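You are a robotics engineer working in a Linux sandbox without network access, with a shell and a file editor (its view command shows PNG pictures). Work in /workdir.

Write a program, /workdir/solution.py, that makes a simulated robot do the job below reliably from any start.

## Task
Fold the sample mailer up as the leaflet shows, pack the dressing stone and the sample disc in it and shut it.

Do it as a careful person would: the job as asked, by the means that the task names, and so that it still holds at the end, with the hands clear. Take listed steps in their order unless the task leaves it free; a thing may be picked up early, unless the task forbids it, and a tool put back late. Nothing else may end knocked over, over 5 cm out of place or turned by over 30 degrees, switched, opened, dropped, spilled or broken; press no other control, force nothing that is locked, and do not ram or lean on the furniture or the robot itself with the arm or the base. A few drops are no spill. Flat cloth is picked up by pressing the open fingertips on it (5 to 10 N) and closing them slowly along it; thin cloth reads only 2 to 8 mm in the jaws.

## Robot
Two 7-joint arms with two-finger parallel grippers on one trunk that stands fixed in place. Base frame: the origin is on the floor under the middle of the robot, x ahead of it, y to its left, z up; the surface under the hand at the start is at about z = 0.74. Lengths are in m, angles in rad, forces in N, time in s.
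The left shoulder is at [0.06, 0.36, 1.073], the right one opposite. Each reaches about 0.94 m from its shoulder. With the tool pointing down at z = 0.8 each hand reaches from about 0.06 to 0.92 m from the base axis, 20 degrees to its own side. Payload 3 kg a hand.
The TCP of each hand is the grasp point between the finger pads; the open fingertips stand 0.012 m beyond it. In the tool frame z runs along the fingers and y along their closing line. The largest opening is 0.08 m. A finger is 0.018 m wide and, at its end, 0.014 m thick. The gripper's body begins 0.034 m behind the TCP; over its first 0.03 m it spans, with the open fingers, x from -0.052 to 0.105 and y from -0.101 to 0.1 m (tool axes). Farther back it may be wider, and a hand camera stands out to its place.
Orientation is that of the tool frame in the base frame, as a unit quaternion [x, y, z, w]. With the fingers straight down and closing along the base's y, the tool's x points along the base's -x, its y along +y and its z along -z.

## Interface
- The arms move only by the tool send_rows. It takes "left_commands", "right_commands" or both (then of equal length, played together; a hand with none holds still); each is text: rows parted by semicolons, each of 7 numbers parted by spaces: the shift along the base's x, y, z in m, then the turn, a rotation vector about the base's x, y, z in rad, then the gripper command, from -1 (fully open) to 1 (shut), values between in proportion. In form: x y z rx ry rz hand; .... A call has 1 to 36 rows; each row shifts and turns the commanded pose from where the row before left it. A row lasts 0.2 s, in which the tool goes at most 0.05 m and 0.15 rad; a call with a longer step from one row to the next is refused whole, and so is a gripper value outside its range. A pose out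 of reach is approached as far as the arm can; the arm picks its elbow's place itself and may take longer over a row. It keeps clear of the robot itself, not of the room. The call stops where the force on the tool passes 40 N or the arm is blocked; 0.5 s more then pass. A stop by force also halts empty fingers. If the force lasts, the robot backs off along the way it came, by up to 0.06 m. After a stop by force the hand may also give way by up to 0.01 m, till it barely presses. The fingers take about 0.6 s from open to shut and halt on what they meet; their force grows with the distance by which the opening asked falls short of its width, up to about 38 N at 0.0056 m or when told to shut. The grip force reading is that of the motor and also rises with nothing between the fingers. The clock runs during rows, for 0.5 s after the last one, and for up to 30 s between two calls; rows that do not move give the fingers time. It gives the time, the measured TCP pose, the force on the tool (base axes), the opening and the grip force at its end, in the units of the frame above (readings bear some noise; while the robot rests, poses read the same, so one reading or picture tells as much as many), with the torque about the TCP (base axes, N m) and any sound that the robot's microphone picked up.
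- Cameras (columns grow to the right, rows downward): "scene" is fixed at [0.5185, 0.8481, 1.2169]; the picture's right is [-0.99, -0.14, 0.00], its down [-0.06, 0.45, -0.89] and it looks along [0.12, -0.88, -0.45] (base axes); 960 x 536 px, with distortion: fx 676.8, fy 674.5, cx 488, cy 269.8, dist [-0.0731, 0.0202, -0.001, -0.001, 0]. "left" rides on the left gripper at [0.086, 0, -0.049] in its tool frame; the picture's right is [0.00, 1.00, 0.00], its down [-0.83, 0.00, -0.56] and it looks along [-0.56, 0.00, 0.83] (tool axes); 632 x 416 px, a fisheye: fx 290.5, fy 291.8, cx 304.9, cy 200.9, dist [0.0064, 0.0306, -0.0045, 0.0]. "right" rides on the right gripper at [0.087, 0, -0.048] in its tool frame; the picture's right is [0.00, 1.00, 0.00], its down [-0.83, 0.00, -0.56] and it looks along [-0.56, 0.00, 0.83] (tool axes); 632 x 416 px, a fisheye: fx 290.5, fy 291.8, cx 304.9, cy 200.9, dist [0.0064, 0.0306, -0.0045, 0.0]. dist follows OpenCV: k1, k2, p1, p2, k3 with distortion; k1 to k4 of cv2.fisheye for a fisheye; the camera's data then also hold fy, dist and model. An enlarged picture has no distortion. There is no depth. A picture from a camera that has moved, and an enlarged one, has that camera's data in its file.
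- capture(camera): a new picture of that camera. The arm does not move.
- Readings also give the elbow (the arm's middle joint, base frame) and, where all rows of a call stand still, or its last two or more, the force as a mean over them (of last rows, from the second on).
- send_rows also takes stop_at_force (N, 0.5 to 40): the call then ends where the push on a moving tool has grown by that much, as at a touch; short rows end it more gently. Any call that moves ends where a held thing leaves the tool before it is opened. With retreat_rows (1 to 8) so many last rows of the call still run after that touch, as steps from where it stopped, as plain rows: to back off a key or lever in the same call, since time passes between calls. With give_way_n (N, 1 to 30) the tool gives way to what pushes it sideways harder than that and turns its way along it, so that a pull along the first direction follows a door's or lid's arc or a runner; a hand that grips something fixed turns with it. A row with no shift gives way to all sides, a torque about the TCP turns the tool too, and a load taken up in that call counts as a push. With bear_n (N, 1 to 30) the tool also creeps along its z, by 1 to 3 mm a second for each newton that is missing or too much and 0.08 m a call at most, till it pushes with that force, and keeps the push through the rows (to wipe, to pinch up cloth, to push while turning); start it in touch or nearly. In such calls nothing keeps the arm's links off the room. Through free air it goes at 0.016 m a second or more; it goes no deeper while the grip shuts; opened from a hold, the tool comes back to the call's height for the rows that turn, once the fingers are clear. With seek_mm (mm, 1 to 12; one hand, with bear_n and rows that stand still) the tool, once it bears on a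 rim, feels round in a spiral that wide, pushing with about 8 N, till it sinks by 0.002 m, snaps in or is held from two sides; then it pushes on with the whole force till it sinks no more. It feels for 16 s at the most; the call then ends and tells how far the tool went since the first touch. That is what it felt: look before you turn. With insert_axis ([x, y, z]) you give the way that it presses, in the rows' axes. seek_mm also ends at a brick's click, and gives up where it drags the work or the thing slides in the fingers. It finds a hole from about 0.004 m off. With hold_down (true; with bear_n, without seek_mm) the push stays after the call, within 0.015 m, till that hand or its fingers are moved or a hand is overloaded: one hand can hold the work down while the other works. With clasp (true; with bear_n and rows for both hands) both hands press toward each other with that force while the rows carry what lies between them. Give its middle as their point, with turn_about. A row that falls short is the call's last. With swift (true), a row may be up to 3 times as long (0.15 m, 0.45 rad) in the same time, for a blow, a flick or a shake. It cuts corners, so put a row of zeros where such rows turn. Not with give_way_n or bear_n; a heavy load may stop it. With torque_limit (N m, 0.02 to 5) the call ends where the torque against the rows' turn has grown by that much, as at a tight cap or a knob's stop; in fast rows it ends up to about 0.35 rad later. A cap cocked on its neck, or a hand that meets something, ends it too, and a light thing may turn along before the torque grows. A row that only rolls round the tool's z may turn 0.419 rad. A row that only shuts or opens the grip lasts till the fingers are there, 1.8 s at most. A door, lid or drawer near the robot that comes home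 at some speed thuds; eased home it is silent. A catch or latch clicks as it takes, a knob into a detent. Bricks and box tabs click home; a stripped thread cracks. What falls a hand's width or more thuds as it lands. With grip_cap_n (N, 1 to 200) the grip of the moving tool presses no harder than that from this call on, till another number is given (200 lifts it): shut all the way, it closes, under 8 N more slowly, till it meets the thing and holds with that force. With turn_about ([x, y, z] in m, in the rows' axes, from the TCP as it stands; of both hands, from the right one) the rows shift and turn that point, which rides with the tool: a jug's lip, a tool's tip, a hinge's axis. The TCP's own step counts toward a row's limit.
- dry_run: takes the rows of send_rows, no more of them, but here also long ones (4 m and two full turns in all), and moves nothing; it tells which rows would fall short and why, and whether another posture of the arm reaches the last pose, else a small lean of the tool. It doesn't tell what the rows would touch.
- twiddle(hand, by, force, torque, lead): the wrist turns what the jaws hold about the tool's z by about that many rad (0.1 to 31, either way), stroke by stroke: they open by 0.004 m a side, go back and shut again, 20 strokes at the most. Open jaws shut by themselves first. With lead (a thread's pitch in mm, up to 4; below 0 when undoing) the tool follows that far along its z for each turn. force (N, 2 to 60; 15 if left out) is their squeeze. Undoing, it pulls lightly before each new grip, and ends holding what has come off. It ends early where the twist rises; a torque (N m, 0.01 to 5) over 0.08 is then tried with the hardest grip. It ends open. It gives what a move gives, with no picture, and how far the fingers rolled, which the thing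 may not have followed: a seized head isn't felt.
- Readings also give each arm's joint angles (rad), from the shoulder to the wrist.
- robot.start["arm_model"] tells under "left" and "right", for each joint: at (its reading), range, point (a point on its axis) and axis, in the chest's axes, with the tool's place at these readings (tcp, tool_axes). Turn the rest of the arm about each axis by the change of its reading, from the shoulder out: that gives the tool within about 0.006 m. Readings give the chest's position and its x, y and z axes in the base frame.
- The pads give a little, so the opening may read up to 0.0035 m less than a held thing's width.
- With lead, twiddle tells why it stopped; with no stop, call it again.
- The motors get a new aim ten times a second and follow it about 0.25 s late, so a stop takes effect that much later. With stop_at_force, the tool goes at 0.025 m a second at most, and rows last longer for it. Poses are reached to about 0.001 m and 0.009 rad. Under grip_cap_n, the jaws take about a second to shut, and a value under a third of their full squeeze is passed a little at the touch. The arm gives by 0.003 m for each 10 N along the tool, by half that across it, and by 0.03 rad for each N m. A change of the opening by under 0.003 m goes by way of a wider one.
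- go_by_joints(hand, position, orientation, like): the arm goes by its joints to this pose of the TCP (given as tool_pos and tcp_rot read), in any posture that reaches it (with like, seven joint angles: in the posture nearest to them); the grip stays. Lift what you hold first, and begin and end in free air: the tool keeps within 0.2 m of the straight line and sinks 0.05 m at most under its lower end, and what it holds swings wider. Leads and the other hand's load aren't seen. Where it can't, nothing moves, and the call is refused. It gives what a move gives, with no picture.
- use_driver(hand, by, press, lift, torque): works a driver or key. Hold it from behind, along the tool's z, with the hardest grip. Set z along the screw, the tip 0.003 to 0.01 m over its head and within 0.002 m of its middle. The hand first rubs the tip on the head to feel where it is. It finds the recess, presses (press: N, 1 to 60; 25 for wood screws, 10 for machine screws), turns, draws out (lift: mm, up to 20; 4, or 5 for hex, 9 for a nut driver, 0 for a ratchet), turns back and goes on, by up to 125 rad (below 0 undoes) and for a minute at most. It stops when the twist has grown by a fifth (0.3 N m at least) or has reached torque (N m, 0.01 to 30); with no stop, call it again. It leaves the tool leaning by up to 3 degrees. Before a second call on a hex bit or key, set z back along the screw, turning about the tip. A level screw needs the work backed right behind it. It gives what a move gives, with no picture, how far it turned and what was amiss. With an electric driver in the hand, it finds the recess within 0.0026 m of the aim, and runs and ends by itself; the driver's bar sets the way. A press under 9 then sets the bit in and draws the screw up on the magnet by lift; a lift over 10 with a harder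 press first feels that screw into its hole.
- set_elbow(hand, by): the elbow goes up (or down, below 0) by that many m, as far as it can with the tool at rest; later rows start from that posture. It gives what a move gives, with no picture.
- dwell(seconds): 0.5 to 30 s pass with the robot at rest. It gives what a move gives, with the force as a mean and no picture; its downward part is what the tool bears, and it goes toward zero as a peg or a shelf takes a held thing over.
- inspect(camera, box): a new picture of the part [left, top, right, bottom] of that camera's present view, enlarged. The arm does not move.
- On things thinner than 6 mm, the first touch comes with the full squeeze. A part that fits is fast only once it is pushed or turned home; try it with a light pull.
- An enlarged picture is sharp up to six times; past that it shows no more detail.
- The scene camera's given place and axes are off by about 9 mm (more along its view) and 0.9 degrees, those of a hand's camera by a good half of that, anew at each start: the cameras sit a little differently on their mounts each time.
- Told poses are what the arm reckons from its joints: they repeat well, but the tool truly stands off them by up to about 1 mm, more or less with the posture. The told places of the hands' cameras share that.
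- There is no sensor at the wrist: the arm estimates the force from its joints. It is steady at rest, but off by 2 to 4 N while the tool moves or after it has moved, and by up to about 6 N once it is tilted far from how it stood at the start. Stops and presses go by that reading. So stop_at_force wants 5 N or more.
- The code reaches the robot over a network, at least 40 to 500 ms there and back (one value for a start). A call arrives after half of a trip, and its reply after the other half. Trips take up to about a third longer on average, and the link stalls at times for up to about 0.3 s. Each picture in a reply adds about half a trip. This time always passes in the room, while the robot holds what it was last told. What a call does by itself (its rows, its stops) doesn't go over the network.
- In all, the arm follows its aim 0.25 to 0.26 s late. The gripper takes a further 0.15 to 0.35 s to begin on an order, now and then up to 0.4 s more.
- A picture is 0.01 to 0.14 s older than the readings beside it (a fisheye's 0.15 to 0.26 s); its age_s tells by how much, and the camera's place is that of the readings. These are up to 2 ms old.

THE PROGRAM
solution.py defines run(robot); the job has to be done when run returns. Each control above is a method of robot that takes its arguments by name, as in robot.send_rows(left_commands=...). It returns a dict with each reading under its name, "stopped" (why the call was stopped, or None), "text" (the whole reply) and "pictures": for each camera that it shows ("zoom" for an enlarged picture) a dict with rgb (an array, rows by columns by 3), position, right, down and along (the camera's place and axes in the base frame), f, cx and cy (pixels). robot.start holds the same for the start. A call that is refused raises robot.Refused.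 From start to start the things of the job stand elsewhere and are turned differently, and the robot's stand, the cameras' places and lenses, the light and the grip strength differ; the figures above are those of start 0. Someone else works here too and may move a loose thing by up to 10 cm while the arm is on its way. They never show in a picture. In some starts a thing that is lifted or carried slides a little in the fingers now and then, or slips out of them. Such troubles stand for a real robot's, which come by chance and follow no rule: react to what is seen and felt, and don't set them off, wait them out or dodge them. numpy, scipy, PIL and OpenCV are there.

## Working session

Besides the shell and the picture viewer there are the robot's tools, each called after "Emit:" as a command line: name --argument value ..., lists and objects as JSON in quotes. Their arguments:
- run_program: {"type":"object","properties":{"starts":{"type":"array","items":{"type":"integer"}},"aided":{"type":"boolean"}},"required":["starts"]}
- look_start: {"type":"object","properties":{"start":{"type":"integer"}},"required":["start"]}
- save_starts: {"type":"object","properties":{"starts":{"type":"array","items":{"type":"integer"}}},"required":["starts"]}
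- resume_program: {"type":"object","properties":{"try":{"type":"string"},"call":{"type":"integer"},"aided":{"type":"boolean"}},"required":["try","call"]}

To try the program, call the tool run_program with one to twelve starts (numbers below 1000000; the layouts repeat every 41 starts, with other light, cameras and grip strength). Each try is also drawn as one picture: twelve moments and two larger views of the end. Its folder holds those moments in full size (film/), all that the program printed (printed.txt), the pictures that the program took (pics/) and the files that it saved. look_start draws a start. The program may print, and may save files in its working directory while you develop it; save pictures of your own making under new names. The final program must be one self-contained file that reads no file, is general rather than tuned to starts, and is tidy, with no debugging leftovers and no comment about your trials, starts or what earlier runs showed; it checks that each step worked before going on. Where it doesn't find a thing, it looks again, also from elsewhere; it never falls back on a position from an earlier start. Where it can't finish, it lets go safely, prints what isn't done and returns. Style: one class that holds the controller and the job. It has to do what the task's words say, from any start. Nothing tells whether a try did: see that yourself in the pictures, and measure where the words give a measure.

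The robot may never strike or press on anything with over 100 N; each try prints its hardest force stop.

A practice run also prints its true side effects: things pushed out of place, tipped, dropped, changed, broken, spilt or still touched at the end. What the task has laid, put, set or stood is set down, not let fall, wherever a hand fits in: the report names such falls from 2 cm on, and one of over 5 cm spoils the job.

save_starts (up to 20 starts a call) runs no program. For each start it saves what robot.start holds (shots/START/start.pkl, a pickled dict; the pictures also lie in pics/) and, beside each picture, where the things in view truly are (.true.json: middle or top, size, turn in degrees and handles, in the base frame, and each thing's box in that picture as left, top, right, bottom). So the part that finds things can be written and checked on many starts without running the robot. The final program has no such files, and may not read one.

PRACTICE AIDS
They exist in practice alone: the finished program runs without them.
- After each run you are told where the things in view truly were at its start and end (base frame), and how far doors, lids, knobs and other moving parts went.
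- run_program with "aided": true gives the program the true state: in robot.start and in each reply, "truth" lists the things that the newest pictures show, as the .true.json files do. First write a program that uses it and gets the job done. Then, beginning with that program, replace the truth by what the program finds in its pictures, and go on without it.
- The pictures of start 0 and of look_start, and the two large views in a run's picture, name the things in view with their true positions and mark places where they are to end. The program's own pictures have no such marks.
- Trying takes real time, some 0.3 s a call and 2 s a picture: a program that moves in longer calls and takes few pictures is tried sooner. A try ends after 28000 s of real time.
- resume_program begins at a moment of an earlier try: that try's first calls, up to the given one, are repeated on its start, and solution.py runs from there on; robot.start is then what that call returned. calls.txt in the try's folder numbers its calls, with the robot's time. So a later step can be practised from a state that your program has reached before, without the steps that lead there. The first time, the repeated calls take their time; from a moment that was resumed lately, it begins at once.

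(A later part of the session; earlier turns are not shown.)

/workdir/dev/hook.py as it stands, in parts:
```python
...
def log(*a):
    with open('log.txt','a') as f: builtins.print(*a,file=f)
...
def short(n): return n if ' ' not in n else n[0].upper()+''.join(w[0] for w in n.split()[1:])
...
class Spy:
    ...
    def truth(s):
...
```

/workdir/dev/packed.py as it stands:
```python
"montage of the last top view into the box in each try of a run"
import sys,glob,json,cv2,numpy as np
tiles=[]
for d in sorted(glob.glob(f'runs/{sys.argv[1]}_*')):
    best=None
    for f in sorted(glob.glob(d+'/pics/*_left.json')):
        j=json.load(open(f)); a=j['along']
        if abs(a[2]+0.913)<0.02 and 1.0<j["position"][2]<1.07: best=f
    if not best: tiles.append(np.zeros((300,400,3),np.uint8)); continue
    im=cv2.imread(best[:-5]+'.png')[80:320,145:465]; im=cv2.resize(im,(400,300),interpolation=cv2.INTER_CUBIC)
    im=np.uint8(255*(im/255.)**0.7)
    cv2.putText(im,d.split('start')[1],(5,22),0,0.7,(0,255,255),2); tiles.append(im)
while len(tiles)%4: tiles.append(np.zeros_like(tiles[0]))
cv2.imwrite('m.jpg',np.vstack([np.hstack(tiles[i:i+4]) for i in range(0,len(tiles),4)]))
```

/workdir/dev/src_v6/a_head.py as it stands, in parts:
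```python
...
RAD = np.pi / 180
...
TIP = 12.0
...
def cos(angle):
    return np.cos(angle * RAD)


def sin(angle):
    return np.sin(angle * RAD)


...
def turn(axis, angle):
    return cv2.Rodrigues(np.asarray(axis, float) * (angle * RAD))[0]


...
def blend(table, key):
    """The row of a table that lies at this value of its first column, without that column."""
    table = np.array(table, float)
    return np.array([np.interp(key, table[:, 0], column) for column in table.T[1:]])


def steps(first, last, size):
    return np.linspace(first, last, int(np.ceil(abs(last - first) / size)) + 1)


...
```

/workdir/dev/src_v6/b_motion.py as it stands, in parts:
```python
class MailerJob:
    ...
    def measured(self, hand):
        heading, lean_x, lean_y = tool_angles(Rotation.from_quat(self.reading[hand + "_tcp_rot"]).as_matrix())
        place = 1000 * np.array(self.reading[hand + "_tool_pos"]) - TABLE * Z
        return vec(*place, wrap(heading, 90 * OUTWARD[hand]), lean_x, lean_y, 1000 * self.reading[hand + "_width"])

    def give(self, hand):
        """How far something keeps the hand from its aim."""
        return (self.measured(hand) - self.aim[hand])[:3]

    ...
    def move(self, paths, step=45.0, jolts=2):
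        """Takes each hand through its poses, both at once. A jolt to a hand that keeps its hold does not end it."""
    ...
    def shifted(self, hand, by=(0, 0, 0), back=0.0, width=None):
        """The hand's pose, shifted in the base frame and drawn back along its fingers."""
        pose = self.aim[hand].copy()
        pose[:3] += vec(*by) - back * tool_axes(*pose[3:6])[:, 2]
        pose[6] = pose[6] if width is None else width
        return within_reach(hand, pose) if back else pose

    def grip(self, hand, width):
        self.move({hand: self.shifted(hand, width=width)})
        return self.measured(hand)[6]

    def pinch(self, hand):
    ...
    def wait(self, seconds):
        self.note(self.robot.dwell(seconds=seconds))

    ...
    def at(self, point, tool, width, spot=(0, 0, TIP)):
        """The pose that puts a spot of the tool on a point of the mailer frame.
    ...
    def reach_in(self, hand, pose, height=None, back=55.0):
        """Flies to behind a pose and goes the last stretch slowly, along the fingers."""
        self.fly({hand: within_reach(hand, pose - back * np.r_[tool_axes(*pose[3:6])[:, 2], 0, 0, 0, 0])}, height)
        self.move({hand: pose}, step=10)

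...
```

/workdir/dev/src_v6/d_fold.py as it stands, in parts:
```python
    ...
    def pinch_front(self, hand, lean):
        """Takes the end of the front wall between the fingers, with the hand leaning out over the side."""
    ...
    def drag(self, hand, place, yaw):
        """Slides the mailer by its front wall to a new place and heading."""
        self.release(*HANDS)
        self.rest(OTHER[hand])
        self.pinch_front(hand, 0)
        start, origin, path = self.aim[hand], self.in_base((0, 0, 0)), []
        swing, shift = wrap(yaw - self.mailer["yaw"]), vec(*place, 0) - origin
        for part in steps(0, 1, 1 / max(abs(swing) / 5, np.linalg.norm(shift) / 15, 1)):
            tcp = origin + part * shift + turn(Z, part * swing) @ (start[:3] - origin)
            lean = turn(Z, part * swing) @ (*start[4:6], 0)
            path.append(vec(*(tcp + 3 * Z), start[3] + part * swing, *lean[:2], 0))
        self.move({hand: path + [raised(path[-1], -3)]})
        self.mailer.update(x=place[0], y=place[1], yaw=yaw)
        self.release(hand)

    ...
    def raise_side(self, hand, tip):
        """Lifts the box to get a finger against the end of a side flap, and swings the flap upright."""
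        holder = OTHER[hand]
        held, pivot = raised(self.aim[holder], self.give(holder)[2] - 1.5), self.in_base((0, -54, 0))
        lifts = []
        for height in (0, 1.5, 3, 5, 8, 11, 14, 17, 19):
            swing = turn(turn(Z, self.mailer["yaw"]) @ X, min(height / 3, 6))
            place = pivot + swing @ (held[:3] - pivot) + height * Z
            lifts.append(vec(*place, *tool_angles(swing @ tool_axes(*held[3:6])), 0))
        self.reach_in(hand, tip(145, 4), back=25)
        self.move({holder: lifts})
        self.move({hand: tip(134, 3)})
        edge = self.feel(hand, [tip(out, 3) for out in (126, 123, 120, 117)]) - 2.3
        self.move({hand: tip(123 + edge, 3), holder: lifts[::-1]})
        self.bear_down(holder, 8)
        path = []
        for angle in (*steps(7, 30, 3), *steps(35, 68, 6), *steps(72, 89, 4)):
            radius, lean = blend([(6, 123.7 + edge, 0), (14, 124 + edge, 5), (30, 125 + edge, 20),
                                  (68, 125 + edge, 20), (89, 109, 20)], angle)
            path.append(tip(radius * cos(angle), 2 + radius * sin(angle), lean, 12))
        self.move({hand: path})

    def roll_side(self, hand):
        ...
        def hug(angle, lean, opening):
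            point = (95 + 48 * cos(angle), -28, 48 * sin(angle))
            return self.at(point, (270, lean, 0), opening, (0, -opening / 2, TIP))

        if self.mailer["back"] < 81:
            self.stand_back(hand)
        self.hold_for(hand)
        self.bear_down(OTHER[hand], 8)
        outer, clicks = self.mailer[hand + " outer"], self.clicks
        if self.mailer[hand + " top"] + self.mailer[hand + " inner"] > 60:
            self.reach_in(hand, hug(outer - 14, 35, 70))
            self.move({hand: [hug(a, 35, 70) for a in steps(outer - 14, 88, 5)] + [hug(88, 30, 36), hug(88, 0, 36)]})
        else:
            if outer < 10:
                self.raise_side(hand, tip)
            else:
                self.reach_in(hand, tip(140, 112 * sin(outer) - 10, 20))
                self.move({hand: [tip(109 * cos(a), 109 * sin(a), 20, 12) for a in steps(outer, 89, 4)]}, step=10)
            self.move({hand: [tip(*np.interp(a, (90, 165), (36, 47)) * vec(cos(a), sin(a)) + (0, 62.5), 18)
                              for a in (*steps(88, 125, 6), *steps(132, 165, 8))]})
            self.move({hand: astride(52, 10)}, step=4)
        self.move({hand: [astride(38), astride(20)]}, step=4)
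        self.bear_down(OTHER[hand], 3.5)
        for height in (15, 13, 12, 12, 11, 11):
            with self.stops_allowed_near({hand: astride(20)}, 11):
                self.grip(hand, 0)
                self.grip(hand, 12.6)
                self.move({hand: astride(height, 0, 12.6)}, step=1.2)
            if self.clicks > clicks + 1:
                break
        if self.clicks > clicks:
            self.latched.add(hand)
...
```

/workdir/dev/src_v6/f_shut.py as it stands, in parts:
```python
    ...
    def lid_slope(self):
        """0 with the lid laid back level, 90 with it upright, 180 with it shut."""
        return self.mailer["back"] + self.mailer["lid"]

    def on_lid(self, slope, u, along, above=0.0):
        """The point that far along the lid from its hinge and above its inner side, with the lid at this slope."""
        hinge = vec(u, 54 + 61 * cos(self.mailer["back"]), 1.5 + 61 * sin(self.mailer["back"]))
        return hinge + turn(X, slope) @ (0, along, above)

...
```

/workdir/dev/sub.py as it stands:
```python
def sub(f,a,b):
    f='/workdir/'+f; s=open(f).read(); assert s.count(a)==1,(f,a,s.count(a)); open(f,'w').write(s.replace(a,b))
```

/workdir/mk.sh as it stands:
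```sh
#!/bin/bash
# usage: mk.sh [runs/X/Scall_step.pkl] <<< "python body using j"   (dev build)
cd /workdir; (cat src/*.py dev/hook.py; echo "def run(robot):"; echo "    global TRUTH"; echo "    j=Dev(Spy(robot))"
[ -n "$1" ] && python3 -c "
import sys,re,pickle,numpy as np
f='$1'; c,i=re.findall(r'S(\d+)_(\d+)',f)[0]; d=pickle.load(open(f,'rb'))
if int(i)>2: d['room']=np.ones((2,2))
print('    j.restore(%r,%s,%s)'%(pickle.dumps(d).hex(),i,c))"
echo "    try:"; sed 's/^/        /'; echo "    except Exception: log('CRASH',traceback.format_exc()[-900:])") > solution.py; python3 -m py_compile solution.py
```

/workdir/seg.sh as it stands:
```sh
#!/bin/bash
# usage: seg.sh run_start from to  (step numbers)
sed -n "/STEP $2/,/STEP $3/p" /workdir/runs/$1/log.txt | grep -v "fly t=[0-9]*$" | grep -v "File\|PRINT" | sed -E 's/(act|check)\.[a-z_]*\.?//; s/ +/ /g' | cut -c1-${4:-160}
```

```bash
cd /workdir && python3 - <<'E'
exec(open('dev/sub.py').read())
sub('src/b_motion.py','''    def grip(self, hand, width):
        self.move({hand: self.shifted(hand, width=width)})
''','''    def grip(self, hand, width):
        """Opens or shuts the fingers and gives them time. Tells how far apart they then are."""
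        self.move({hand: [self.shifted(hand, width=width)] * 4})
''')
sub('src/d_fold.py','''            radius, lean = blend([(6, 123.7 + edge, 0), (14, 124 + edge, 5), (30, 125 + edge, 20),
                                  (68, 125 + edge, 20), (89, 109, 20)], angle)
''','''            radius, lean = blend([(6, 123.7 + edge, 0), (14, 125.4 + edge, 5), (30, 129.3 + edge, 20),
                                  (48, 130 + edge, 20), (68, 126 + edge, 20), (89, 109, 20)], angle)
''')
sub('src/d_fold.py','''            self.reach_in(hand, hug(outer - 14, 35, 70))
            self.move({hand: [hug(a, 35, 70) for a in steps(outer - 14, 88, 5)] + [hug(88, 30, 36), hug(88, 0, 36)]})
''','''            arc = [hug(a, 35, 70) for a in steps(min(outer, 50) - 14, 88, 5)]
            self.reach_in(hand, arc[0])
            self.move({hand: arc + [hug(88, 30, 36), hug(88, 0, 36)]})
''')
sub('src/d_fold.py','for height in (15, 13, 12, 12, 11, 11):','for height in (15, 13, 12, 20, 16, 14, 12, 20, 15, 12, 11):')
sub('src/d_fold.py','self.pinch_front(hand, 0)','self.pinch_front(hand, 10)')
E
cat runs/067_start177/printed.txt | cut -c1-200; python3 dev/packed.py 067; python3 dev/ends.py 067; cat dev/ends.py
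```

```text
Setback: stopped in row 9 (right hand): the held thing left the tool; the commanded pose is now the measured one
Setback: stopped in row 10 (right hand): the held thing left the tool; the commanded pose is now the measured one
The mailer is folded, packed and shut.
import sys,glob,cv2,numpy as np
tiles=[]
for d in sorted(glob.glob(f'runs/{sys.argv[1]}_*')):
    im=cv2.imread(sorted(glob.glob(d+'/film/*.png'))[-1]); h,w=im.shape[:2]
    im=cv2.resize(im[:, int(w*.03):int(w*.78)],(400,300),interpolation=cv2.INTER_AREA)
    im=np.uint8(255*(im/255.)**0.8)
    cv2.putText(im,d.split('start')[1],(5,22),0,0.7,(0,255,255),2); tiles.append(im)
while len(tiles)%4: tiles.append(np.zeros_like(tiles[0]))
cv2.imwrite('m2.jpg',np.vstack([np.hstack(tiles[i:i+4]) for i in range(0,len(tiles),4)]))
```

View /workdir/m.jpg

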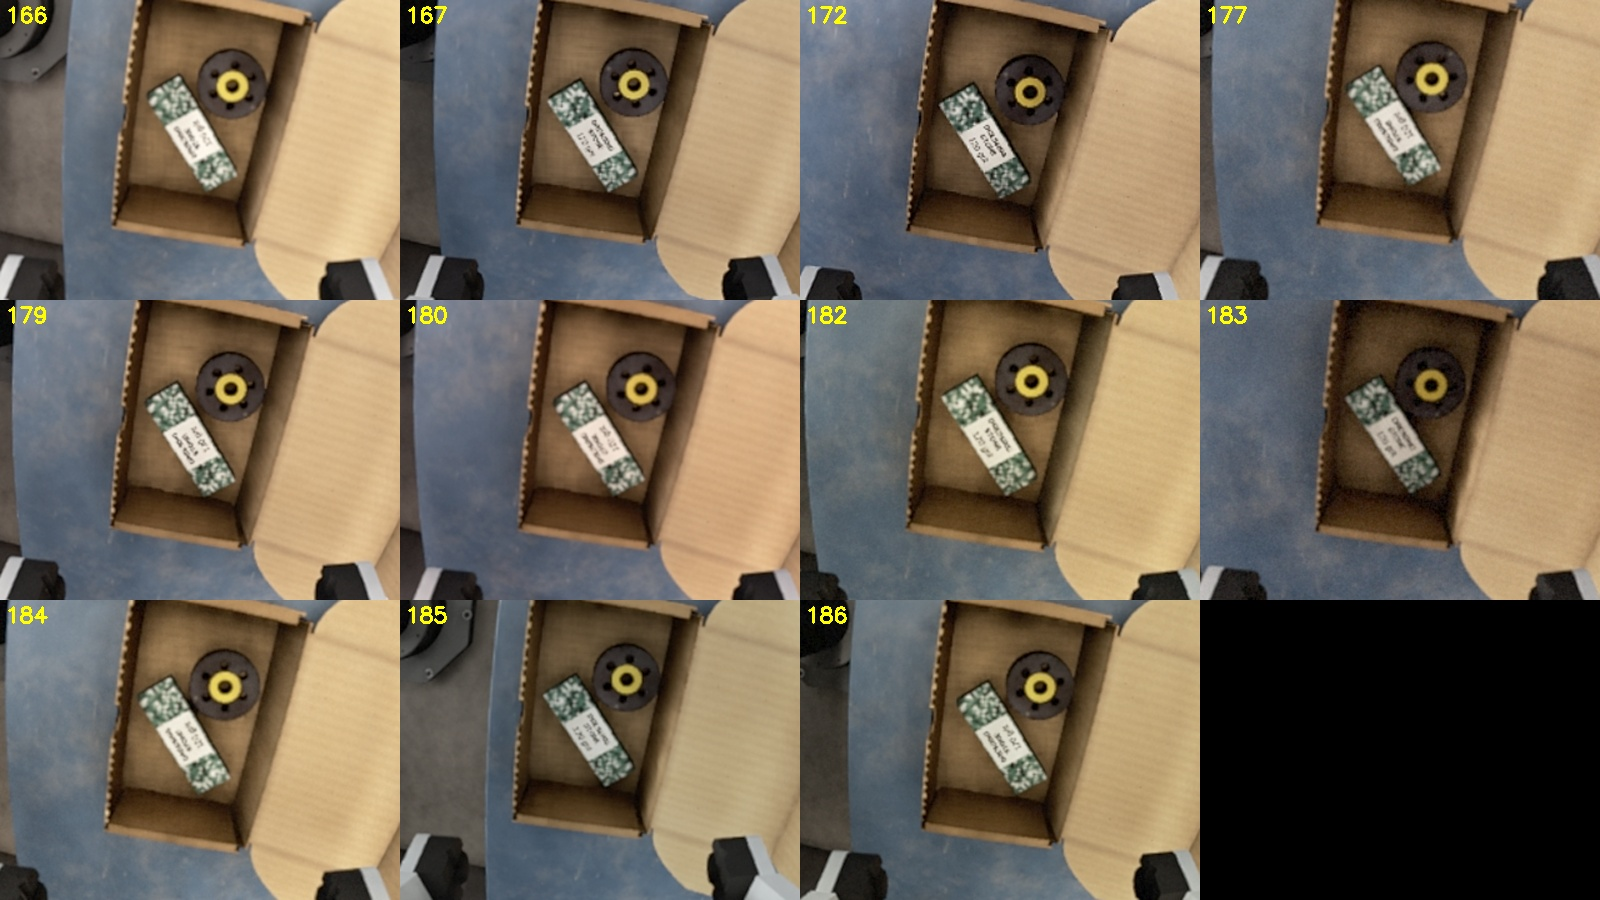

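View /workdir/m2.jpg

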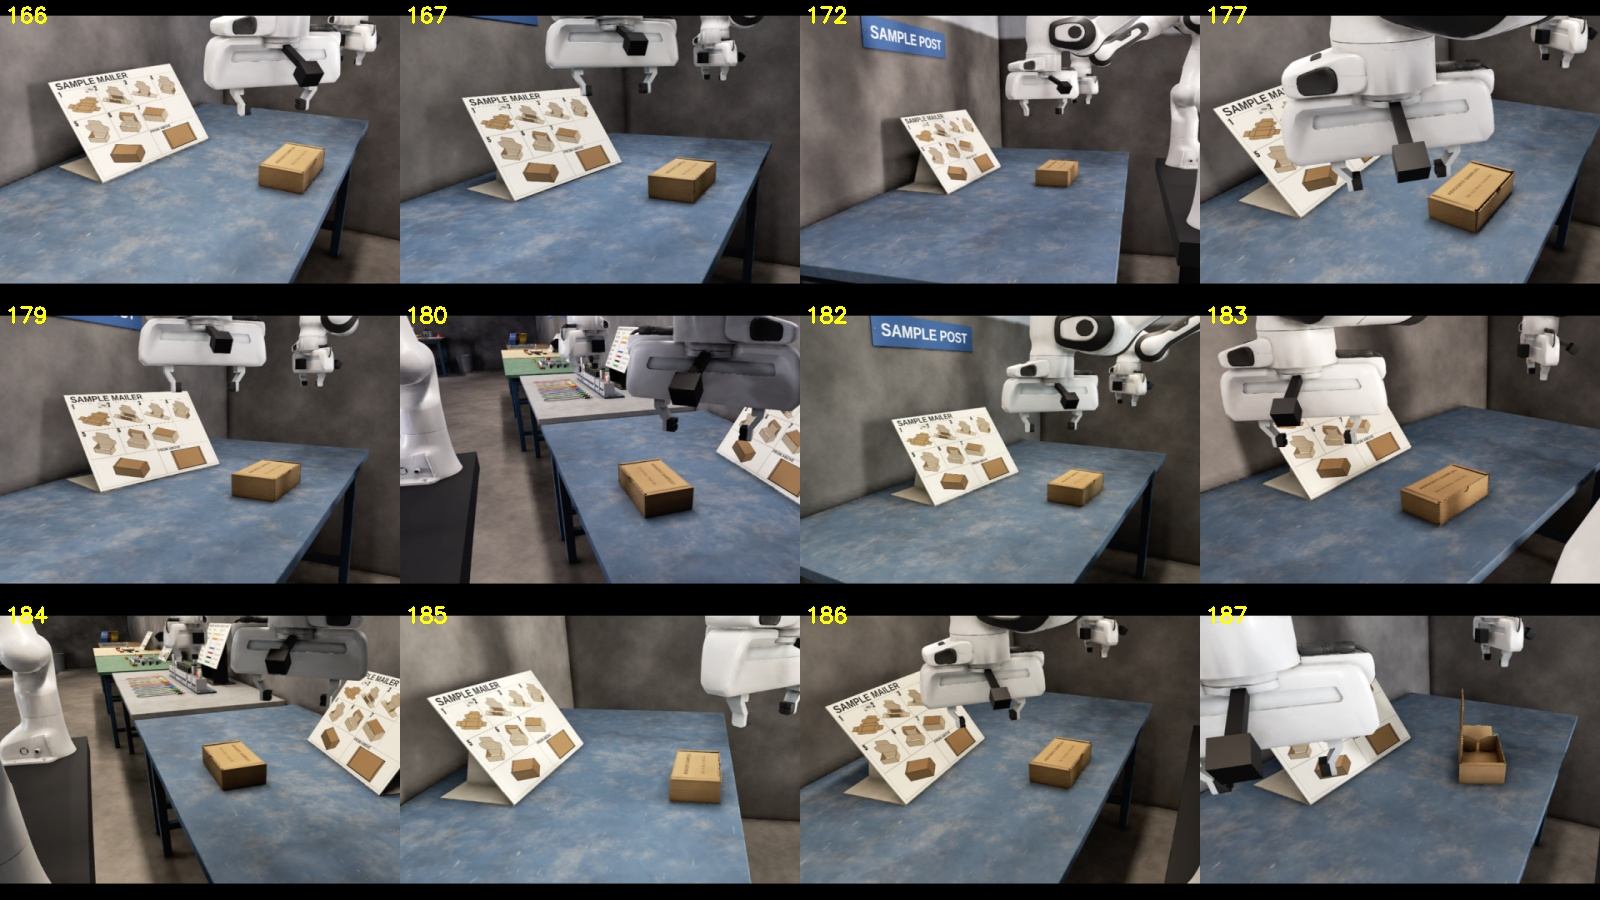

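```bash
cd /workdir && ls runs/067_start177/pics/*.png | sed 's/.*\///' | tr '\n' ' '; echo; awk '{printf "%s:%s%s ", $1, ($2-p<0.05?"":sprintf("%.1f",$2-p)), ($4=="send_rows"?"":substr($4,1,1)); p=$2}' runs/067_start177/calls.txt | cut -c1-4200; echo; grep STEP runs/068_start177/log.txt | tr '\n' ';'
```

```text
000_left.png 000_right.png 000_scene.png 003_left.png 004_right.png 008_left.png 009_right.png 013_left.png 014_right.png 018_left.png 019_right.png 024_left.png 037_left.png 038_right.png 042_left.png 043_right.png 054_left.png 055_right.png 080_right.png 084_right.png 100_left.png 101_right.png 121_left.png 122_right.png 144_left.png 145_right.png 157_left.png 158_right.png 180_right.png 183_right.png 212_left.png 215_left.png 223_left.png 226_left.png 254_left.png 257_left.png 288_right.png 291_right.png 304_right.png 307_right.png 312_right.png 322_right.png 325_right.png 329_right.png 336_left.png 337_right.png 341_left.png 352_left.png 353_right.png 356_left.png 375_left.png 378_left.png 399_right.png 402_right.png 409_left.png 410_right.png 422_right.png 426_right.png 438_left.png 439_right.png 455_left.png 456_right.png 472_left.png 473_right.png 476_left.png 477_right.png 
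1:2.4 2:1.3d 3:0.3c 4:0.5c 5:2.7 6:1.2d 7:0.3c 8:0.4c 9:4.1 10:1.3d 11:0.3c 12:0.4c 13:2.8 14:1.2d 15:0.3c 16:0.4c 17:26.2 18:2.9 19:1.3d 20:0.2c 21:2.4 22:2.0 23:1.2 24:4.5 25:1.4 26:1.5 27:1.7 28:3.8 29:1.2d 30:0.3c 31:0.5c 32:3.8 33:1.3d 34:0.3c 35:0.4c 36:1.1 37:3.6 38:1.1 39:7.2 40:1.0 41:3.7 42:1.3d 43:0.4c 44:0.4c 45:2.1 46:1.9 47:3.6 48:2.0 49:4.9 50:3.6 51:1.1 52:1.4 53:1.0 54:1.0 55:0.9 56:3.2 57:1.0 58:8.3 59:4.8d 60:2.8 61:5.0 62:1.2d 63:0.3c 64:2.3 65:1.3d 66:0.3c 67:5.1 68:1.7 69:1.8 70:1.2 71:1.7 72:3.5 73:5.0 74:2.7 75:1.4 76:1.4 77:3.0 78:1.3d 79:0.2c 80:0.4c 81:3.0 82:2.1g 83:2.0 84:4.2 85:3.6 86:1.6 87:5.5 88:1.7 89:5.6 90:10.8d 91:3.0 92:1.3 93:1.8 94:5.7 95:1.2d 96:0.3c 97:0.4c 98:2.2 99:5.4g 100:1.0 101:3.3 102:3.6 103:1.7 104:3.8 105:1.8 106:8.0 107:1.5 108:12.8d 109:5.5 110:1.4 111:1.4 112:1.8 113:3.7 114:1.3d 115:0.2c 116:0.4c 117:2.4 118:3.6 119:1.9 120:1.6 121:4.8 122:0.9 123:1.4 124:1.3 125:2.8 126:1.3d 127:0.2c 128:0.4c 129:3.9 130:1.9 131:1.4 132:2.0 133:3.5 134:2.0 135:6.9 136:5.8d 137:2.3 138:1.4 139:1.9 140:2.0 141:6.2 142:5.7d 143:2.4 144:1.4 145:3.6 146:1.3d 147:0.4c 148:2.3 149:1.2d 150:0.3c 151:3.5 152:1.9 153:1.8 154:1.9 155:1.2 156:1.4 157:1.4 158:3.5 159:1.4 160:4.1 161:1.0 162:3.2 163:1.9 164:6.8 165:5.8d 166:2.4 167:1.3 168:1.9 169:2.0 170:6.0 171:5.7d 172:2.4 173:1.4 174:3.6 175:1.2d 176:0.2c 177:2.4 178:1.2d 179:0.3c 180:1.5 181:3.2 182:1.3 183:4.0 184:3.4 185:1.3d 186:0.3c 187:2.4 188:1.4d 189:0.2c 190:1.4 191:1.2 192:5.0 193:1.4 194:2.5 195:1.0 196:2.0 197:2.6 198:2.0 199:5.2 200:3.6 201:1.3 202:2.6 203:1.5 204:1.6 205:1.9 206:1.8 207:1.7 208:1.5 209:1.2 210:1.4 211:1.2 212:1.3 213:3.6 214:1.2d 215:0.4c 216:2.3 217:1.2d 218:0.2c 219:3.6 220:2.0 221:1.6 222:1.9 223:1.2 224:1.6 225:1.3 226:1.2 227:6.3 228:1.6 229:2.5 230:1.0 231:2.0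 232:2.5 233:2.0 234:5.2 235:3.6 236:1.4 237:2.5 238:1.6 239:1.8 240:1.8 241:1.8 242:1.2 243:1.3 244:1.4 245:3.6 246:1.2d 247:0.3c 248:2.3 249:1.3d 250:0.2c 251:1.8 252:1.7 253:1.7 254:1.8 255:7.4 256:6.8d 257:2.1 258:1.4 259:1.4 260:3.2 261:1.3d 262:0.3c 263:3.1 264:1.2d 265:0.3c 266:1.6 267:5.2 268:1.3d 269:0.2c 270:3.0 271:2.1 272:1.2 273:7.3 274:2.6 275:1.4 276:1.7 277:4.0 278:1.3d 279:0.2c 280:2.3 281:1.3d 282:0.2c 283:2.3 284:1.3d 285:0.3c 286:3.8 287:1.4 288:1.3 289:1.4 290:3.8 291:1.2d 292:0.3c 293:0.4c 294:2.9 295:3.9 296:1.3d 297:0.2c 298:3.1 299:2.2 300:1.3 301:4.6 302:2.6 303:1.4 304:1.7 305:3.2 306:1.3d 307:0.3c 308:0.3c 309:2.6 310:1.3d 311:0.2c 312:2.6 313:3.0 314:2.9 315:1.5 316:1.8 317:3.7 318:1.8 319:1.7 320:9.6 321:1.4 322:1.7 323:5.0 324:5.7d 325:2.8 326:1.5 327:2.9 328:1.3d 329:0.3c 330:2.3 331:1.3d 332:0.3c 333:2.9 334:2.0 335:1.6 336:1.7 337:1.2 338:1.4 339:1.3 340:4.1 341:1.8 342:1.8 343:9.2 344:1.4 345:1.8 346:5.0 347:5.8d 348:2.9 349:1.3 350:3.0 351:1.2d 352:0.3c 353:2.4 354:1.3d 355:0.2c 356:1.7 357:1.4 358:1.3 359:3.2 360:1.2d 361:0.3c 362:0.4c 363:2.2 364:2.9 365:3.6 366:1.8 367:4.1 368:1.5 369:7.0 370:4.7d 371:3.3 372:3.5 373:1.3d 374:0.3c 375:2.3 376:1.3d 377:0.3c 378:1.5 379:2.1 380:1.8 381:8.0 382:2.4 383:0.9 384:2.0 385:0.9 386:2.1 387:3.2 388:1.3d 389:0.2c 390:0.4c 391:3.2 392:3.0 393:3.6 394:1.7 395:3.3 396:2.5 397:8.0 398:2.7 399:0.9 400:2.0 401:1.0 402:2.0 403:3.3 404:1.2d 405:0.3c 406:0.4c 407:2.5 408:3.1 409:3.5 410:1.8 411:2.6 412:1.6 413:7.9 414:1.4 415:1.7 416:5.6 417:12.8d 418:1.7 419:2.9 420:1.3d 421:0.3c 422:0.4c 423:3.1 424:1.2d 425:0.2c 426:0.5c 427:3.5 

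STEP 00surveytable #0;STEP 01putitemsaside #16;STEP 02layblankacross #31;STEP 03creasewalls #44;STEP 04raisefrontwall #80;STEP 05raisebackwall #95;STEP 06turnmailertofa #112;STEP 07foldrightearsi #126;STEP 08foldleftearsin #148;STEP 09standbackwallu #177;STEP 10rollleftsideov #187;STEP 11rollrightsideo #216;STEP 12laylidback #252;STEP 13packstone #267;STEP 14packdisc #288;STEP 15foldleftwingin #314;STEP 16foldrightwingi #334;STEP 17raiselid #357;STEP 18shutlid #379;
```

```bash
cd /workdir && ./seg.sh 068_start177 18 19 220 | head -20; cat > dev/t_tuck.py <<'E'
j.robot.n=380
j.wait(0.5)
t=j.robot.truth(); j.mailer.update(t); j.side=1; j.holds={'left':'rim'}
log('truth',{short(k):round(float(v),1) for k,v in t.items()})
log('meas',j.measured('left'),j.measured('right'), j.reading['left_ft_force'], j.reading['right_ft_force'])
width=52
def astride(slope, bend, down):
    _, beyond, above = turn(X, bend) @ (0, down, -1.5)
    roll = slope - 180 + np.arcsin((above + 1.5) / width) / RAD
    return j.at(j.on_lid(slope, 0, 104.6 + beyond, above), (0, 0, -roll), width, (0, width / 2, TIP))
log('ideal',j.at((-92.5, -25, 62.5), (180, -50, 0), 0, (8.5, 0, TIP)),astride(j.lid_slope()-5,j.mailer['tuck'],41))
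j.aim['left'][6]=0; j.aim['right'][6]=52
E
cat dev/t_tuck.py | ./mk.sh
```

```text
STEP 18shutlid #379
#380 press_rim.press_on.bear_down t=873 d=[2.2 1.2] -0.2 |l e=[0.3 1.2 7. ] F=[ 0 -1 18]
#382 reach_in t=877 d=[2.2 1.2] -0.2 |l e=[0.3 1.2 7. ] F=[ 1 -1 19]
#383 follow t=885 Lw=105 lid=64 tuck=105 d=[2.1 1.4] -0.1 |l e=[0.2 1.3 6.9] F=[ 1 0 18]
#384 release t=886 d=[2.1 1.4] -0.1
#385 release t=888 Lw=96 lid=66 d=[2.2 1.2] -0.2
#386 follow t=894 lid=89 tuck=90 d=[2.3 0.7] -0.1
#388 t=908 d=[2.2 0.7] -0.1
LOOK28 18shutlid 0.011 #392 [559. -2.1 -91.9] d=[-1.4 1.1] 0.3 tuck=86/90 Rw=91/95
```

Emit:
resume_program --try "067_start177" --call 380 --aided true

```text
start 177: the program ran to its end; ended at 882 s after 1 calls; force stops 0; side effects: sample box left roll is still touched; picture: runs/073_start177/film.png
truly, at the start (base frame, m): sample mailer middle [0.63, -0.123, 0.741], turned -29.0 degrees; dressing stone middle [0.6, -0.431, 0.748], turned -21.0 degrees; sample mailer inside top [0.632, -0.119, 0.743], turned -29.0 degrees; sample disc middle [0.575, 0.126, 0.748], turned -160.0 degrees; sample mailer left lid wing middle [0.619, 0.075, 0.741], turned to 0.0 degrees (shut 90.0, open 0.0); sample mailer left back ear middle [0.57, 0.005, 0.741], turned to 0.0 degrees (shut 90.0, open 0.0); sample mailer left inner wall middle [0.462, -0.031, 0.741], turned to 0.0 degrees (shut 90.0, open 0.0); sample mailer left wall top middle [0.492, -0.047, 0.741], turned to 0.0 degrees (shut 90.0, open 0.0); sample mailer left outer wall middle [0.521, -0.063, 0.741], turned to -0.0 degrees (shut 90.0, open 0.0); sample mailer lid middle [0.71, 0.024, 0.741], turned to -0.0 degrees (shut 90.0, open 0.0); sample mailer back wall middle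 [0.671, -0.048, 0.741], turned to -0.0 degrees (shut 90.0, open 0.0); sample mailer tuck flap middle [0.748, 0.094, 0.741], turned to -0.0 degrees (shut 90.0, open 0.0); sample mailer left front ear middle [0.491, -0.141, 0.741], turned to -0.0 degrees (shut 90.0, open 0.0); sample mailer front wall middle [0.59, -0.196, 0.741], turned to 0.0 degrees (shut 90.0, open 0.0); sample mailer right lid wing middle [0.802, -0.025, 0.741], turned to 0.0 degrees (shut 90.0, open 0.0); sample mailer right front ear middle [0.69, -0.25, 0.741], turned to -0.0 degrees (shut 90.0, open 0.0)
truly, at the end (base frame, m): sample mailer middle [0.563, -0.001, 0.741], turned -92.0 degrees; dressing stone middle [0.558, -0.022, 0.751], turned 129.0 degrees; sample mailer inside top [0.567, -0.001, 0.743], turned -92.0 degrees; sample disc middle [0.581, 0.023, 0.751], turned -106.0 degrees; sample mailer tuck flap middle [0.554, -0.001, 0.904], turned to 64.2 degrees (shut 90.0, open 0.0); sample mailer left wall top middle [0.565, 0.089, 0.803], turned to 86.2 degrees (shut 90.0, open 0.0); sample mailer left front ear middle [0.535, 0.09, 0.771], turned to 89.5 degrees (shut 90.0, open 0.0); sample mailer left lid wing middle [0.579, 0.079, 0.845], turned to 94.5 degrees (shut 90.0, open 0.0); sample mailer left inner wall middle [0.565, 0.085, 0.773], turned to 93.1 degrees (shut 90.0, open 0.0); sample mailer left outer wall middle [0.566, 0.092, 0.772], turned to 89.6 degrees (shut 90.0, open 0.0); sample mailer lid middle [0.598, -0.002, 0.852], turned to 18.0 degrees (shut 90.0, open 0.0); sample mailer left back ear middle [0.595, 0.088, 0.77], turned to 89.5 degrees (shut 90.0, open 0.0); sample mailer right lid wing middle [0.575, -0.082, 0.845], turned to 93.6 degrees (shut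 90.0, open 0.0); sample mailer front wall middle [0.509, 0.0, 0.772], turned to 90.0 degrees (shut 90.0, open 0.0); sample mailer back wall middle [0.616, -0.003, 0.772], turned to 91.2 degrees (shut 90.0, open 0.0); sample mailer right wall top middle [0.56, -0.091, 0.803], turned to 81.2 degrees (shut 90.0, open 0.0)
truly, parts that move: sample mailer left lid wing turns from 90 (shut) to 0 (open) degrees: 0 at the start, 0 to 160.8 on the way, 94.5 at the end; sample mailer left back ear turns from 90 (shut) to 0 (open) degrees: 0 at the start, -34.6 to 162.7 on the way, 89.5 at the end; sample mailer left inner wall turns from 90 (shut) to 0 (open) degrees: 0 at the start, 0 to 111.1 on the way, 93.1 at the end; sample mailer left wall top turns from 90 (shut) to 0 (open) degrees: 0 at the start, -0.3 to 98.3 on the way, 86.2 at the end; sample mailer left outer wall turns from 90 (shut) to 0 (open) degrees: -0 at the start, -0.6 to 90.6 on the way, 89.6 at the end; sample mailer lid turns from 90 (shut) to 0 (open) degrees: -0 at the start, -111.7 to 63 on the way, 18 at the end; sample mailer back wall turns from 90 (shut) to 0 (open) degrees: -0 at the start, -0 to 149.7 on the way, 91.2 at the end; sample mailer tuck flap turns from 90 (shut) to 0 (open) degrees: -0 at the start, -3.5 to 111.8 on the way, 64.2 at the end
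```

```bash
cd /workdir && cat runs/073_start177/log.txt | cut -c1-400; grep -h "tuck_in.follow" runs/06[348]_*/log.txt | grep "|l" | sed -E 's/ +/ /g; s/act.tuck_in.follow t=[0-9]*//' | cut -c1-170
```

```text
truth {'tuck': 64.2, 'Lt': 86.2, 'Lfe': 89.5, 'Lw': 94.5, 'Li': 93.1, 'Lo': 89.6, 'lid': 18.0, 'Lbe': 89.5, 'Rw': 93.6, 'front': 90.0, 'back': 91.2, 'Rt': 81.2, 'floor': 0.0, 'x': 562.9, 'y': -1.2, 'yaw': -91.7}
meas [540.9  94.4  78.2  89.4   0.6  50.4   0. ] [574.1   0.4 170.7 -91.3  27.5  -0.8  51.9] [-0.9, 0.0, 19.4] [0.9, -1.2, -1.1]
ideal [540.8  95.7  76.7  88.3   1.5  50.    0. ] [578.7  -1.7 171.4 -91.7  29.2  -0.9  52. ]
#391  Lw=100 lid=64 tuck=106 d=[2.3 1.6] -0.2 |l e=[0.2 1.3 6.9] F=[ 1 -2 23] |r e=[-0.8 0.6 2.6] F=[-1 0 7]
#391  tuck=104 lid=66 d=[4.2 0.3] 0.2 |l e=[-0.2 1.2 7. ] F=[-2 0 21]
#388  lid=63 tuck=108 d=[3.3 0.3] -0.1 |l e=[0.1 2. 6.9] F=[-2 -1 18] rw=53.1
#425  tuck=106 lid=63 Lw=97 d=[2.5 0.9] 0.2 |l e=[0.2 1.8 6.7] F=[-2 0 20] |r e=[0.3 0.5 2.6] F=[-1 -1 6]
#404  Lw=100 lid=64 tuck=105 d=[-0.3 1.6] -0.1 |l e=[-0.2 0.6 7. ] F=[-2 -5 17]
#389  lid=64 tuck=105 Lw=100 d=[0.7 0.5] 0.1 |l e=[-0.1 1.3 7.2] F=[-1 0 18]
#392  lid=65 tuck=105 d=[ 2.7 -0.2] 0.3 |l e=[-1. 1.8 7.1] F=[ 0 -1 20]
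#437  lid=65 tuck=106 d=[3.9 0.8] -0.0 |l e=[-0.4 1.2 7.1] F=[-4 -2 19]
#392  Lw=103 tuck=106 lid=64 d=[1.3 2.1] -0.3 |l e=[0.8 2.2 7.1] F=[ 1 -2 17]
#411  Lw=109 lid=66 tuck=105 d=[-1.3 1.4] 0.3 |l e=[-0.1 1.1 6.9] F=[ 0 1 19]
#386  tuck=106 lid=64 Lw=98 d=[3.1 0.6] 0.1 |l e=[-0.2 1. 6.8] F=[-1 0 21]
#393  lid=64 tuck=107 d=[2.7 0.5] -0.2 |l e=[-0.1 1.5 6.9] F=[-2 -1 16]
#393  lid=63 tuck=106 Lw=103 d=[1.8 0.7] -0.2 |l e=[0.1 0.6 7.3] F=[ 0 -1 20]
#397  lid=64 tuck=106 d=[0.9 1.7] 0.3 |l e=[-0.6 1.9 7. ] F=[ 1 -1 16]
#399  Lw=101 tuck=106 lid=64 d=[ 0.6 -0.1] -0.1 |l e=[0.6 1.7 6.8] F=[ 0 1 14] |r e=[-0.3 0.3 2.5] F=[ 1 -1 8]
#409  tuck=110 lid=62 d=[-0.3 1.5] -0.0 |l e=[-0.1 0.9 6.9] F=[-1 -3 17] |r e=[ 1.2 -0.1 2.8] F=[ 1 -4 6]
#429  Lw=100 lid=64 tuck=105 d=[2. 1.7] 0.0 |l e=[0.2 2.1 7. ] F=[ 2 -1 20] |r e=[1.8 0.6 3.1] F=[1 1 7]
#382  tuck=105 lid=65 d=[2.2 1.2] 0.2 |l e=[-1. 2.1 7. ] F=[-2 -2 20]
#383  Lw=105 lid=64 tuck=105 d=[2.1 1.4] -0.1 |l e=[0.2 1.3 6.9] F=[ 1 0 18]
#414  lid=65 tuck=105 d=[1.6 1.3] -0.3 |l e=[0. 1. 5.7] F=[ 1 2 15]
```

Emit:
resume_program --try "067_start177" --call 381 --aided true

```text
start 177: the program ran to its end; ended at 890 s after 1 calls; force stops 0; side effects: sample box lid is still touched; sample box flap is still touched; sample box left dust is still touched; sample box left roll is still touched; picture: runs/074_start177/film.png
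truly, at the start (base frame, m): sample mailer middle [0.63, -0.123, 0.741], turned -29.0 degrees; dressing stone middle [0.6, -0.431, 0.748], turned -21.0 degrees; sample mailer inside top [0.632, -0.119, 0.743], turned -29.0 degrees; sample disc middle [0.575, 0.126, 0.748], turned -160.0 degrees; sample mailer left lid wing middle [0.619, 0.075, 0.741], turned to 0.0 degrees (shut 90.0, open 0.0); sample mailer left back ear middle [0.57, 0.005, 0.741], turned to 0.0 degrees (shut 90.0, open 0.0); sample mailer left inner wall middle [0.462, -0.031, 0.741], turned to 0.0 degrees (shut 90.0, open 0.0); sample mailer left wall top middle [0.492, -0.047, 0.741], turned to 0.0 degrees (shut 90.0, open 0.0); sample mailer left outer wall middle [0.521, -0.063, 0.741], turned to -0.0 degrees (shut 90.0, open 0.0); sample mailer lid middle [0.71, 0.024, 0.741], turned to -0.0 degrees (shut 90.0, open 0.0); sample mailer back wall middle [0.671, -0.048, 0.741], turned to -0.0 degrees (shut 90.0, open 0.0); sample mailer tuck flap middle [0.748, 0.094, 0.741], turned to -0.0 degrees (shut 90.0, open 0.0); sample mailer left front ear middle [0.491, -0.141, 0.741], turned to -0.0 degrees (shut 90.0, open 0.0); sample mailer front wall middle [0.59, -0.196, 0.741], turned to 0.0 degrees (shut 90.0, open 0.0); sample mailer right lid wing middle [0.802, -0.025, 0.741], turned to 0.0 degrees (shut 90.0, open 0.0); sample mailer right front ear middle [0.69, -0.25, 0.741], turned to -0.0 degrees (shut 90.0, open 0.0)
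truly, at the end (base frame, m): sample mailer middle [0.563, -0.001, 0.741], turned -92.0 degrees; sample mailer tuck flap middle [0.518, 0.0, 0.829], turned to 104.3 degrees (shut 90.0, open 0.0); sample mailer left lid wing middle [0.561, 0.077, 0.81], turned to 100.5 degrees (shut 90.0, open 0.0); sample mailer left wall top middle [0.566, 0.089, 0.803], turned to 86.2 degrees (shut 90.0, open 0.0); sample mailer lid middle [0.57, -0.001, 0.829], turned to 58.7 degrees (shut 90.0, open 0.0); sample mailer left outer wall middle [0.566, 0.092, 0.772], turned to 89.6 degrees (shut 90.0, open 0.0); sample mailer front wall middle [0.508, 0.0, 0.772], turned to 88.4 degrees (shut 90.0, open 0.0); sample mailer right lid wing middle [0.556, -0.082, 0.81], turned to 93.6 degrees (shut 90.0, open 0.0); sample mailer back wall middle [0.616, -0.003, 0.772], turned to 91.3 degrees (shut 90.0, open 0.0); sample mailer right wall top middle [0.56, -0.091, 0.803], turned to 81.2 degrees (shut 90.0, open 0.0); sample mailer right inner wall middle [0.56, -0.088, 0.774], turned to 98.0 degrees (shut 90.0, open 0.0); sample mailer right front ear middle [0.529, -0.09, 0.771], turned to 89.5 degrees (shut 90.0, open 0.0); sample mailer right outer wall middle [0.56, -0.095, 0.772], turned to 89.6 degrees (shut 90.0, open 0.0); leaflet middle [0.993, 0.023, 0.873], turned -84.0 degrees
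truly, parts that move: sample mailer left lid wing turns from 90 (shut) to 0 (open) degrees: 0 at the start, 0 to 100.5 on the way, 100.5 at the end; sample mailer left back ear turns from 90 (shut) to 0 (open) degrees: 0 at the start, 0 to 0 on the way, 0 at the end; sample mailer left inner wall turns from 90 (shut) to 0 (open) degrees: 0 at the start, 0 to 0 on the way, 0 at the end; sample mailer left wall top turns from 90 (shut) to 0 (open) degrees: 0 at the start, 0 to 86.2 on the way, 86.2 at the end; sample mailer left outer wall turns from 90 (shut) to 0 (open) degrees: -0 at the start, -0 to 89.6 on the way, 89.6 at the end; sample mailer lid turns from 90 (shut) to 0 (open) degrees: -0 at the start, -0 to 58.7 on the way, 58.7 at the end; sample mailer back wall turns from 90 (shut) to 0 (open) degrees: -0 at the start, -0 to 91.3 on the way, 91.3 at the end; sample mailer tuck flap turns from 90 (shut) to 0 (open) degrees: -0 at the start, -0 to 104.4 on the way, 104.3 at the end
```

```bash
cd /workdir; cat runs/074_start177/log.txt | cut -c1-400
```

```text
truth {'tuck': 104.3, 'Lw': 100.5, 'Lt': 86.2, 'lid': 58.7, 'Lo': 89.6, 'front': 88.4, 'Rw': 93.6, 'back': 91.3, 'Rt': 81.2, 'Ri': 98.0, 'Ro': 89.6, 'floor': 0.0, 'x': 563.1, 'y': -1.1, 'yaw': -91.8}
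meas [540.9  94.5  78.2  89.5   0.6  50.4   0. ] [538.6   2.4  98.8 -91.7 -10.4   0.3  52.8] [-0.1, -0.1, 19.8] [2.3, -3.4, 13.5]
ideal [541.1  95.9  76.7  88.2   1.6  50.    0. ] [535.1  -0.2 104.2 -91.8 -18.1   0.6  52. ]
```

```bash
cd /workdir && cat dev/t_tuck.py - <<'E' | ./mk.sh
j.mailer['y']+=2.5
b=113.5
stages=[(106,64,41),(120,64,41),(130,88,42),(139,b-2,42),(149,b,41),(154,b,39),(158,106,26)]
def rep(tag):
    q=j.robot.q; s=q['back']+q['lid']; a=s+q['tuck']
    log('   ',tag,'slope %.1f tuck %.1f tip v %.1f z %.1f front %.1f'%(s,q['tuck'],54+61*cos(q['back'])+104.6*cos(s)+54.4*cos(a),62.5+104.6*sin(s)+54.4*sin(a),q['front']),j.give('right'))
for k,(first,last) in enumerate(zip(stages,stages[1:])):
    P=np.linspace(first,last,7)[1:]
    for part in ([P] if k<3 else [P[:2],P[2:4],P[4:]]):
        j.move({'right':[astride(*s) for s in part]}); rep(part[-1])
E
```

```text
(no output)
```

Emit:
resume_program --try "067_start177" --call 380 --aided true

```text
start 177: the program ran to its end; ended at 898 s after 13 calls; force stops 0; side effects: sample box lid is still touched; sample box left dust is still touched; sample box left roll is still touched; picture: runs/075_start177/film.png
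truly, at the start (base frame, m): sample mailer middle [0.63, -0.123, 0.741], turned -29.0 degrees; dressing stone middle [0.6, -0.431, 0.748], turned -21.0 degrees; sample mailer inside top [0.632, -0.119, 0.743], turned -29.0 degrees; sample disc middle [0.575, 0.126, 0.748], turned -160.0 degrees; sample mailer left lid wing middle [0.619, 0.075, 0.741], turned to 0.0 degrees (shut 90.0, open 0.0); sample mailer left back ear middle [0.57, 0.005, 0.741], turned to 0.0 degrees (shut 90.0, open 0.0); sample mailer left inner wall middle [0.462, -0.031, 0.741], turned to 0.0 degrees (shut 90.0, open 0.0); sample mailer left wall top middle [0.492, -0.047, 0.741], turned to 0.0 degrees (shut 90.0, open 0.0); sample mailer left outer wall middle [0.521, -0.063, 0.741], turned to -0.0 degrees (shut 90.0, open 0.0); sample mailer lid middle [0.71, 0.024, 0.741], turned to -0.0 degrees (shut 90.0, open 0.0); sample mailer back wall middle [0.671, -0.048, 0.741], turned to -0.0 degrees (shut 90.0, open 0.0); sample mailer tuck flap middle [0.748, 0.094, 0.741], turned to -0.0 degrees (shut 90.0, open 0.0); sample mailer left front ear middle [0.491, -0.141, 0.741], turned to -0.0 degrees (shut 90.0, open 0.0); sample mailer front wall middle [0.59, -0.196, 0.741], turned to 0.0 degrees (shut 90.0, open 0.0); sample mailer right lid wing middle [0.802, -0.025, 0.741], turned to 0.0 degrees (shut 90.0, open 0.0); sample mailer right front ear middle [0.69, -0.25, 0.741], turned to -0.0 degrees (shut 90.0, open 0.0)
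truly, at the end (base frame, m): sample mailer middle [0.563, -0.001, 0.741], turned -92.0 degrees; sample mailer tuck flap middle [0.517, 0.0, 0.821], turned to 105.8 degrees (shut 90.0, open 0.0); sample mailer left wall top middle [0.566, 0.089, 0.803], turned to 86.3 degrees (shut 90.0, open 0.0); sample mailer left lid wing middle [0.561, 0.076, 0.806], turned to 102.8 degrees (shut 90.0, open 0.0); sample mailer lid middle [0.568, -0.001, 0.825], turned to 63.2 degrees (shut 90.0, open 0.0); sample mailer left outer wall middle [0.566, 0.092, 0.772], turned to 89.6 degrees (shut 90.0, open 0.0); sample mailer front wall middle [0.509, 0.0, 0.772], turned to 90.0 degrees (shut 90.0, open 0.0); sample mailer right lid wing middle [0.556, -0.082, 0.805], turned to 93.6 degrees (shut 90.0, open 0.0); sample mailer back wall middle [0.616, -0.003, 0.772], turned to 91.3 degrees (shut 90.0, open 0.0); sample mailer right wall top middle [0.56, -0.091, 0.803], turned to 81.3 degrees (shut 90.0, open 0.0); sample mailer right inner wall middle [0.561, -0.088, 0.774], turned to 98.0 degrees (shut 90.0, open 0.0); sample mailer right front ear middle [0.53, -0.09, 0.771], turned to 89.5 degrees (shut 90.0, open 0.0); sample mailer right outer wall middle [0.56, -0.095, 0.772], turned to 89.6 degrees (shut 90.0, open 0.0); leaflet middle [0.993, 0.023, 0.873], turned -84.0 degrees
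truly, parts that move: sample mailer left lid wing turns from 90 (shut) to 0 (open) degrees: 0 at the start, 0 to 103.5 on the way, 102.8 at the end; sample mailer left back ear turns from 90 (shut) to 0 (open) degrees: 0 at the start, 0 to 0 on the way, 0 at the end; sample mailer left inner wall turns from 90 (shut) to 0 (open) degrees: 0 at the start, 0 to 0 on the way, 0 at the end; sample mailer left wall top turns from 90 (shut) to 0 (open) degrees: 0 at the start, 0 to 86.3 on the way, 86.3 at the end; sample mailer left outer wall turns from 90 (shut) to 0 (open) degrees: -0 at the start, -0 to 89.6 on the way, 89.6 at the end; sample mailer lid turns from 90 (shut) to 0 (open) degrees: -0 at the start, -0 to 63.2 on the way, 63.2 at the end; sample mailer back wall turns from 90 (shut) to 0 (open) degrees: -0 at the start, -0 to 91.3 on the way, 91.3 at the end; sample mailer tuck flap turns from 90 (shut) to 0 (open) degrees: -0 at the start, -0 to 111.6 on the way, 105.8 at the end
```

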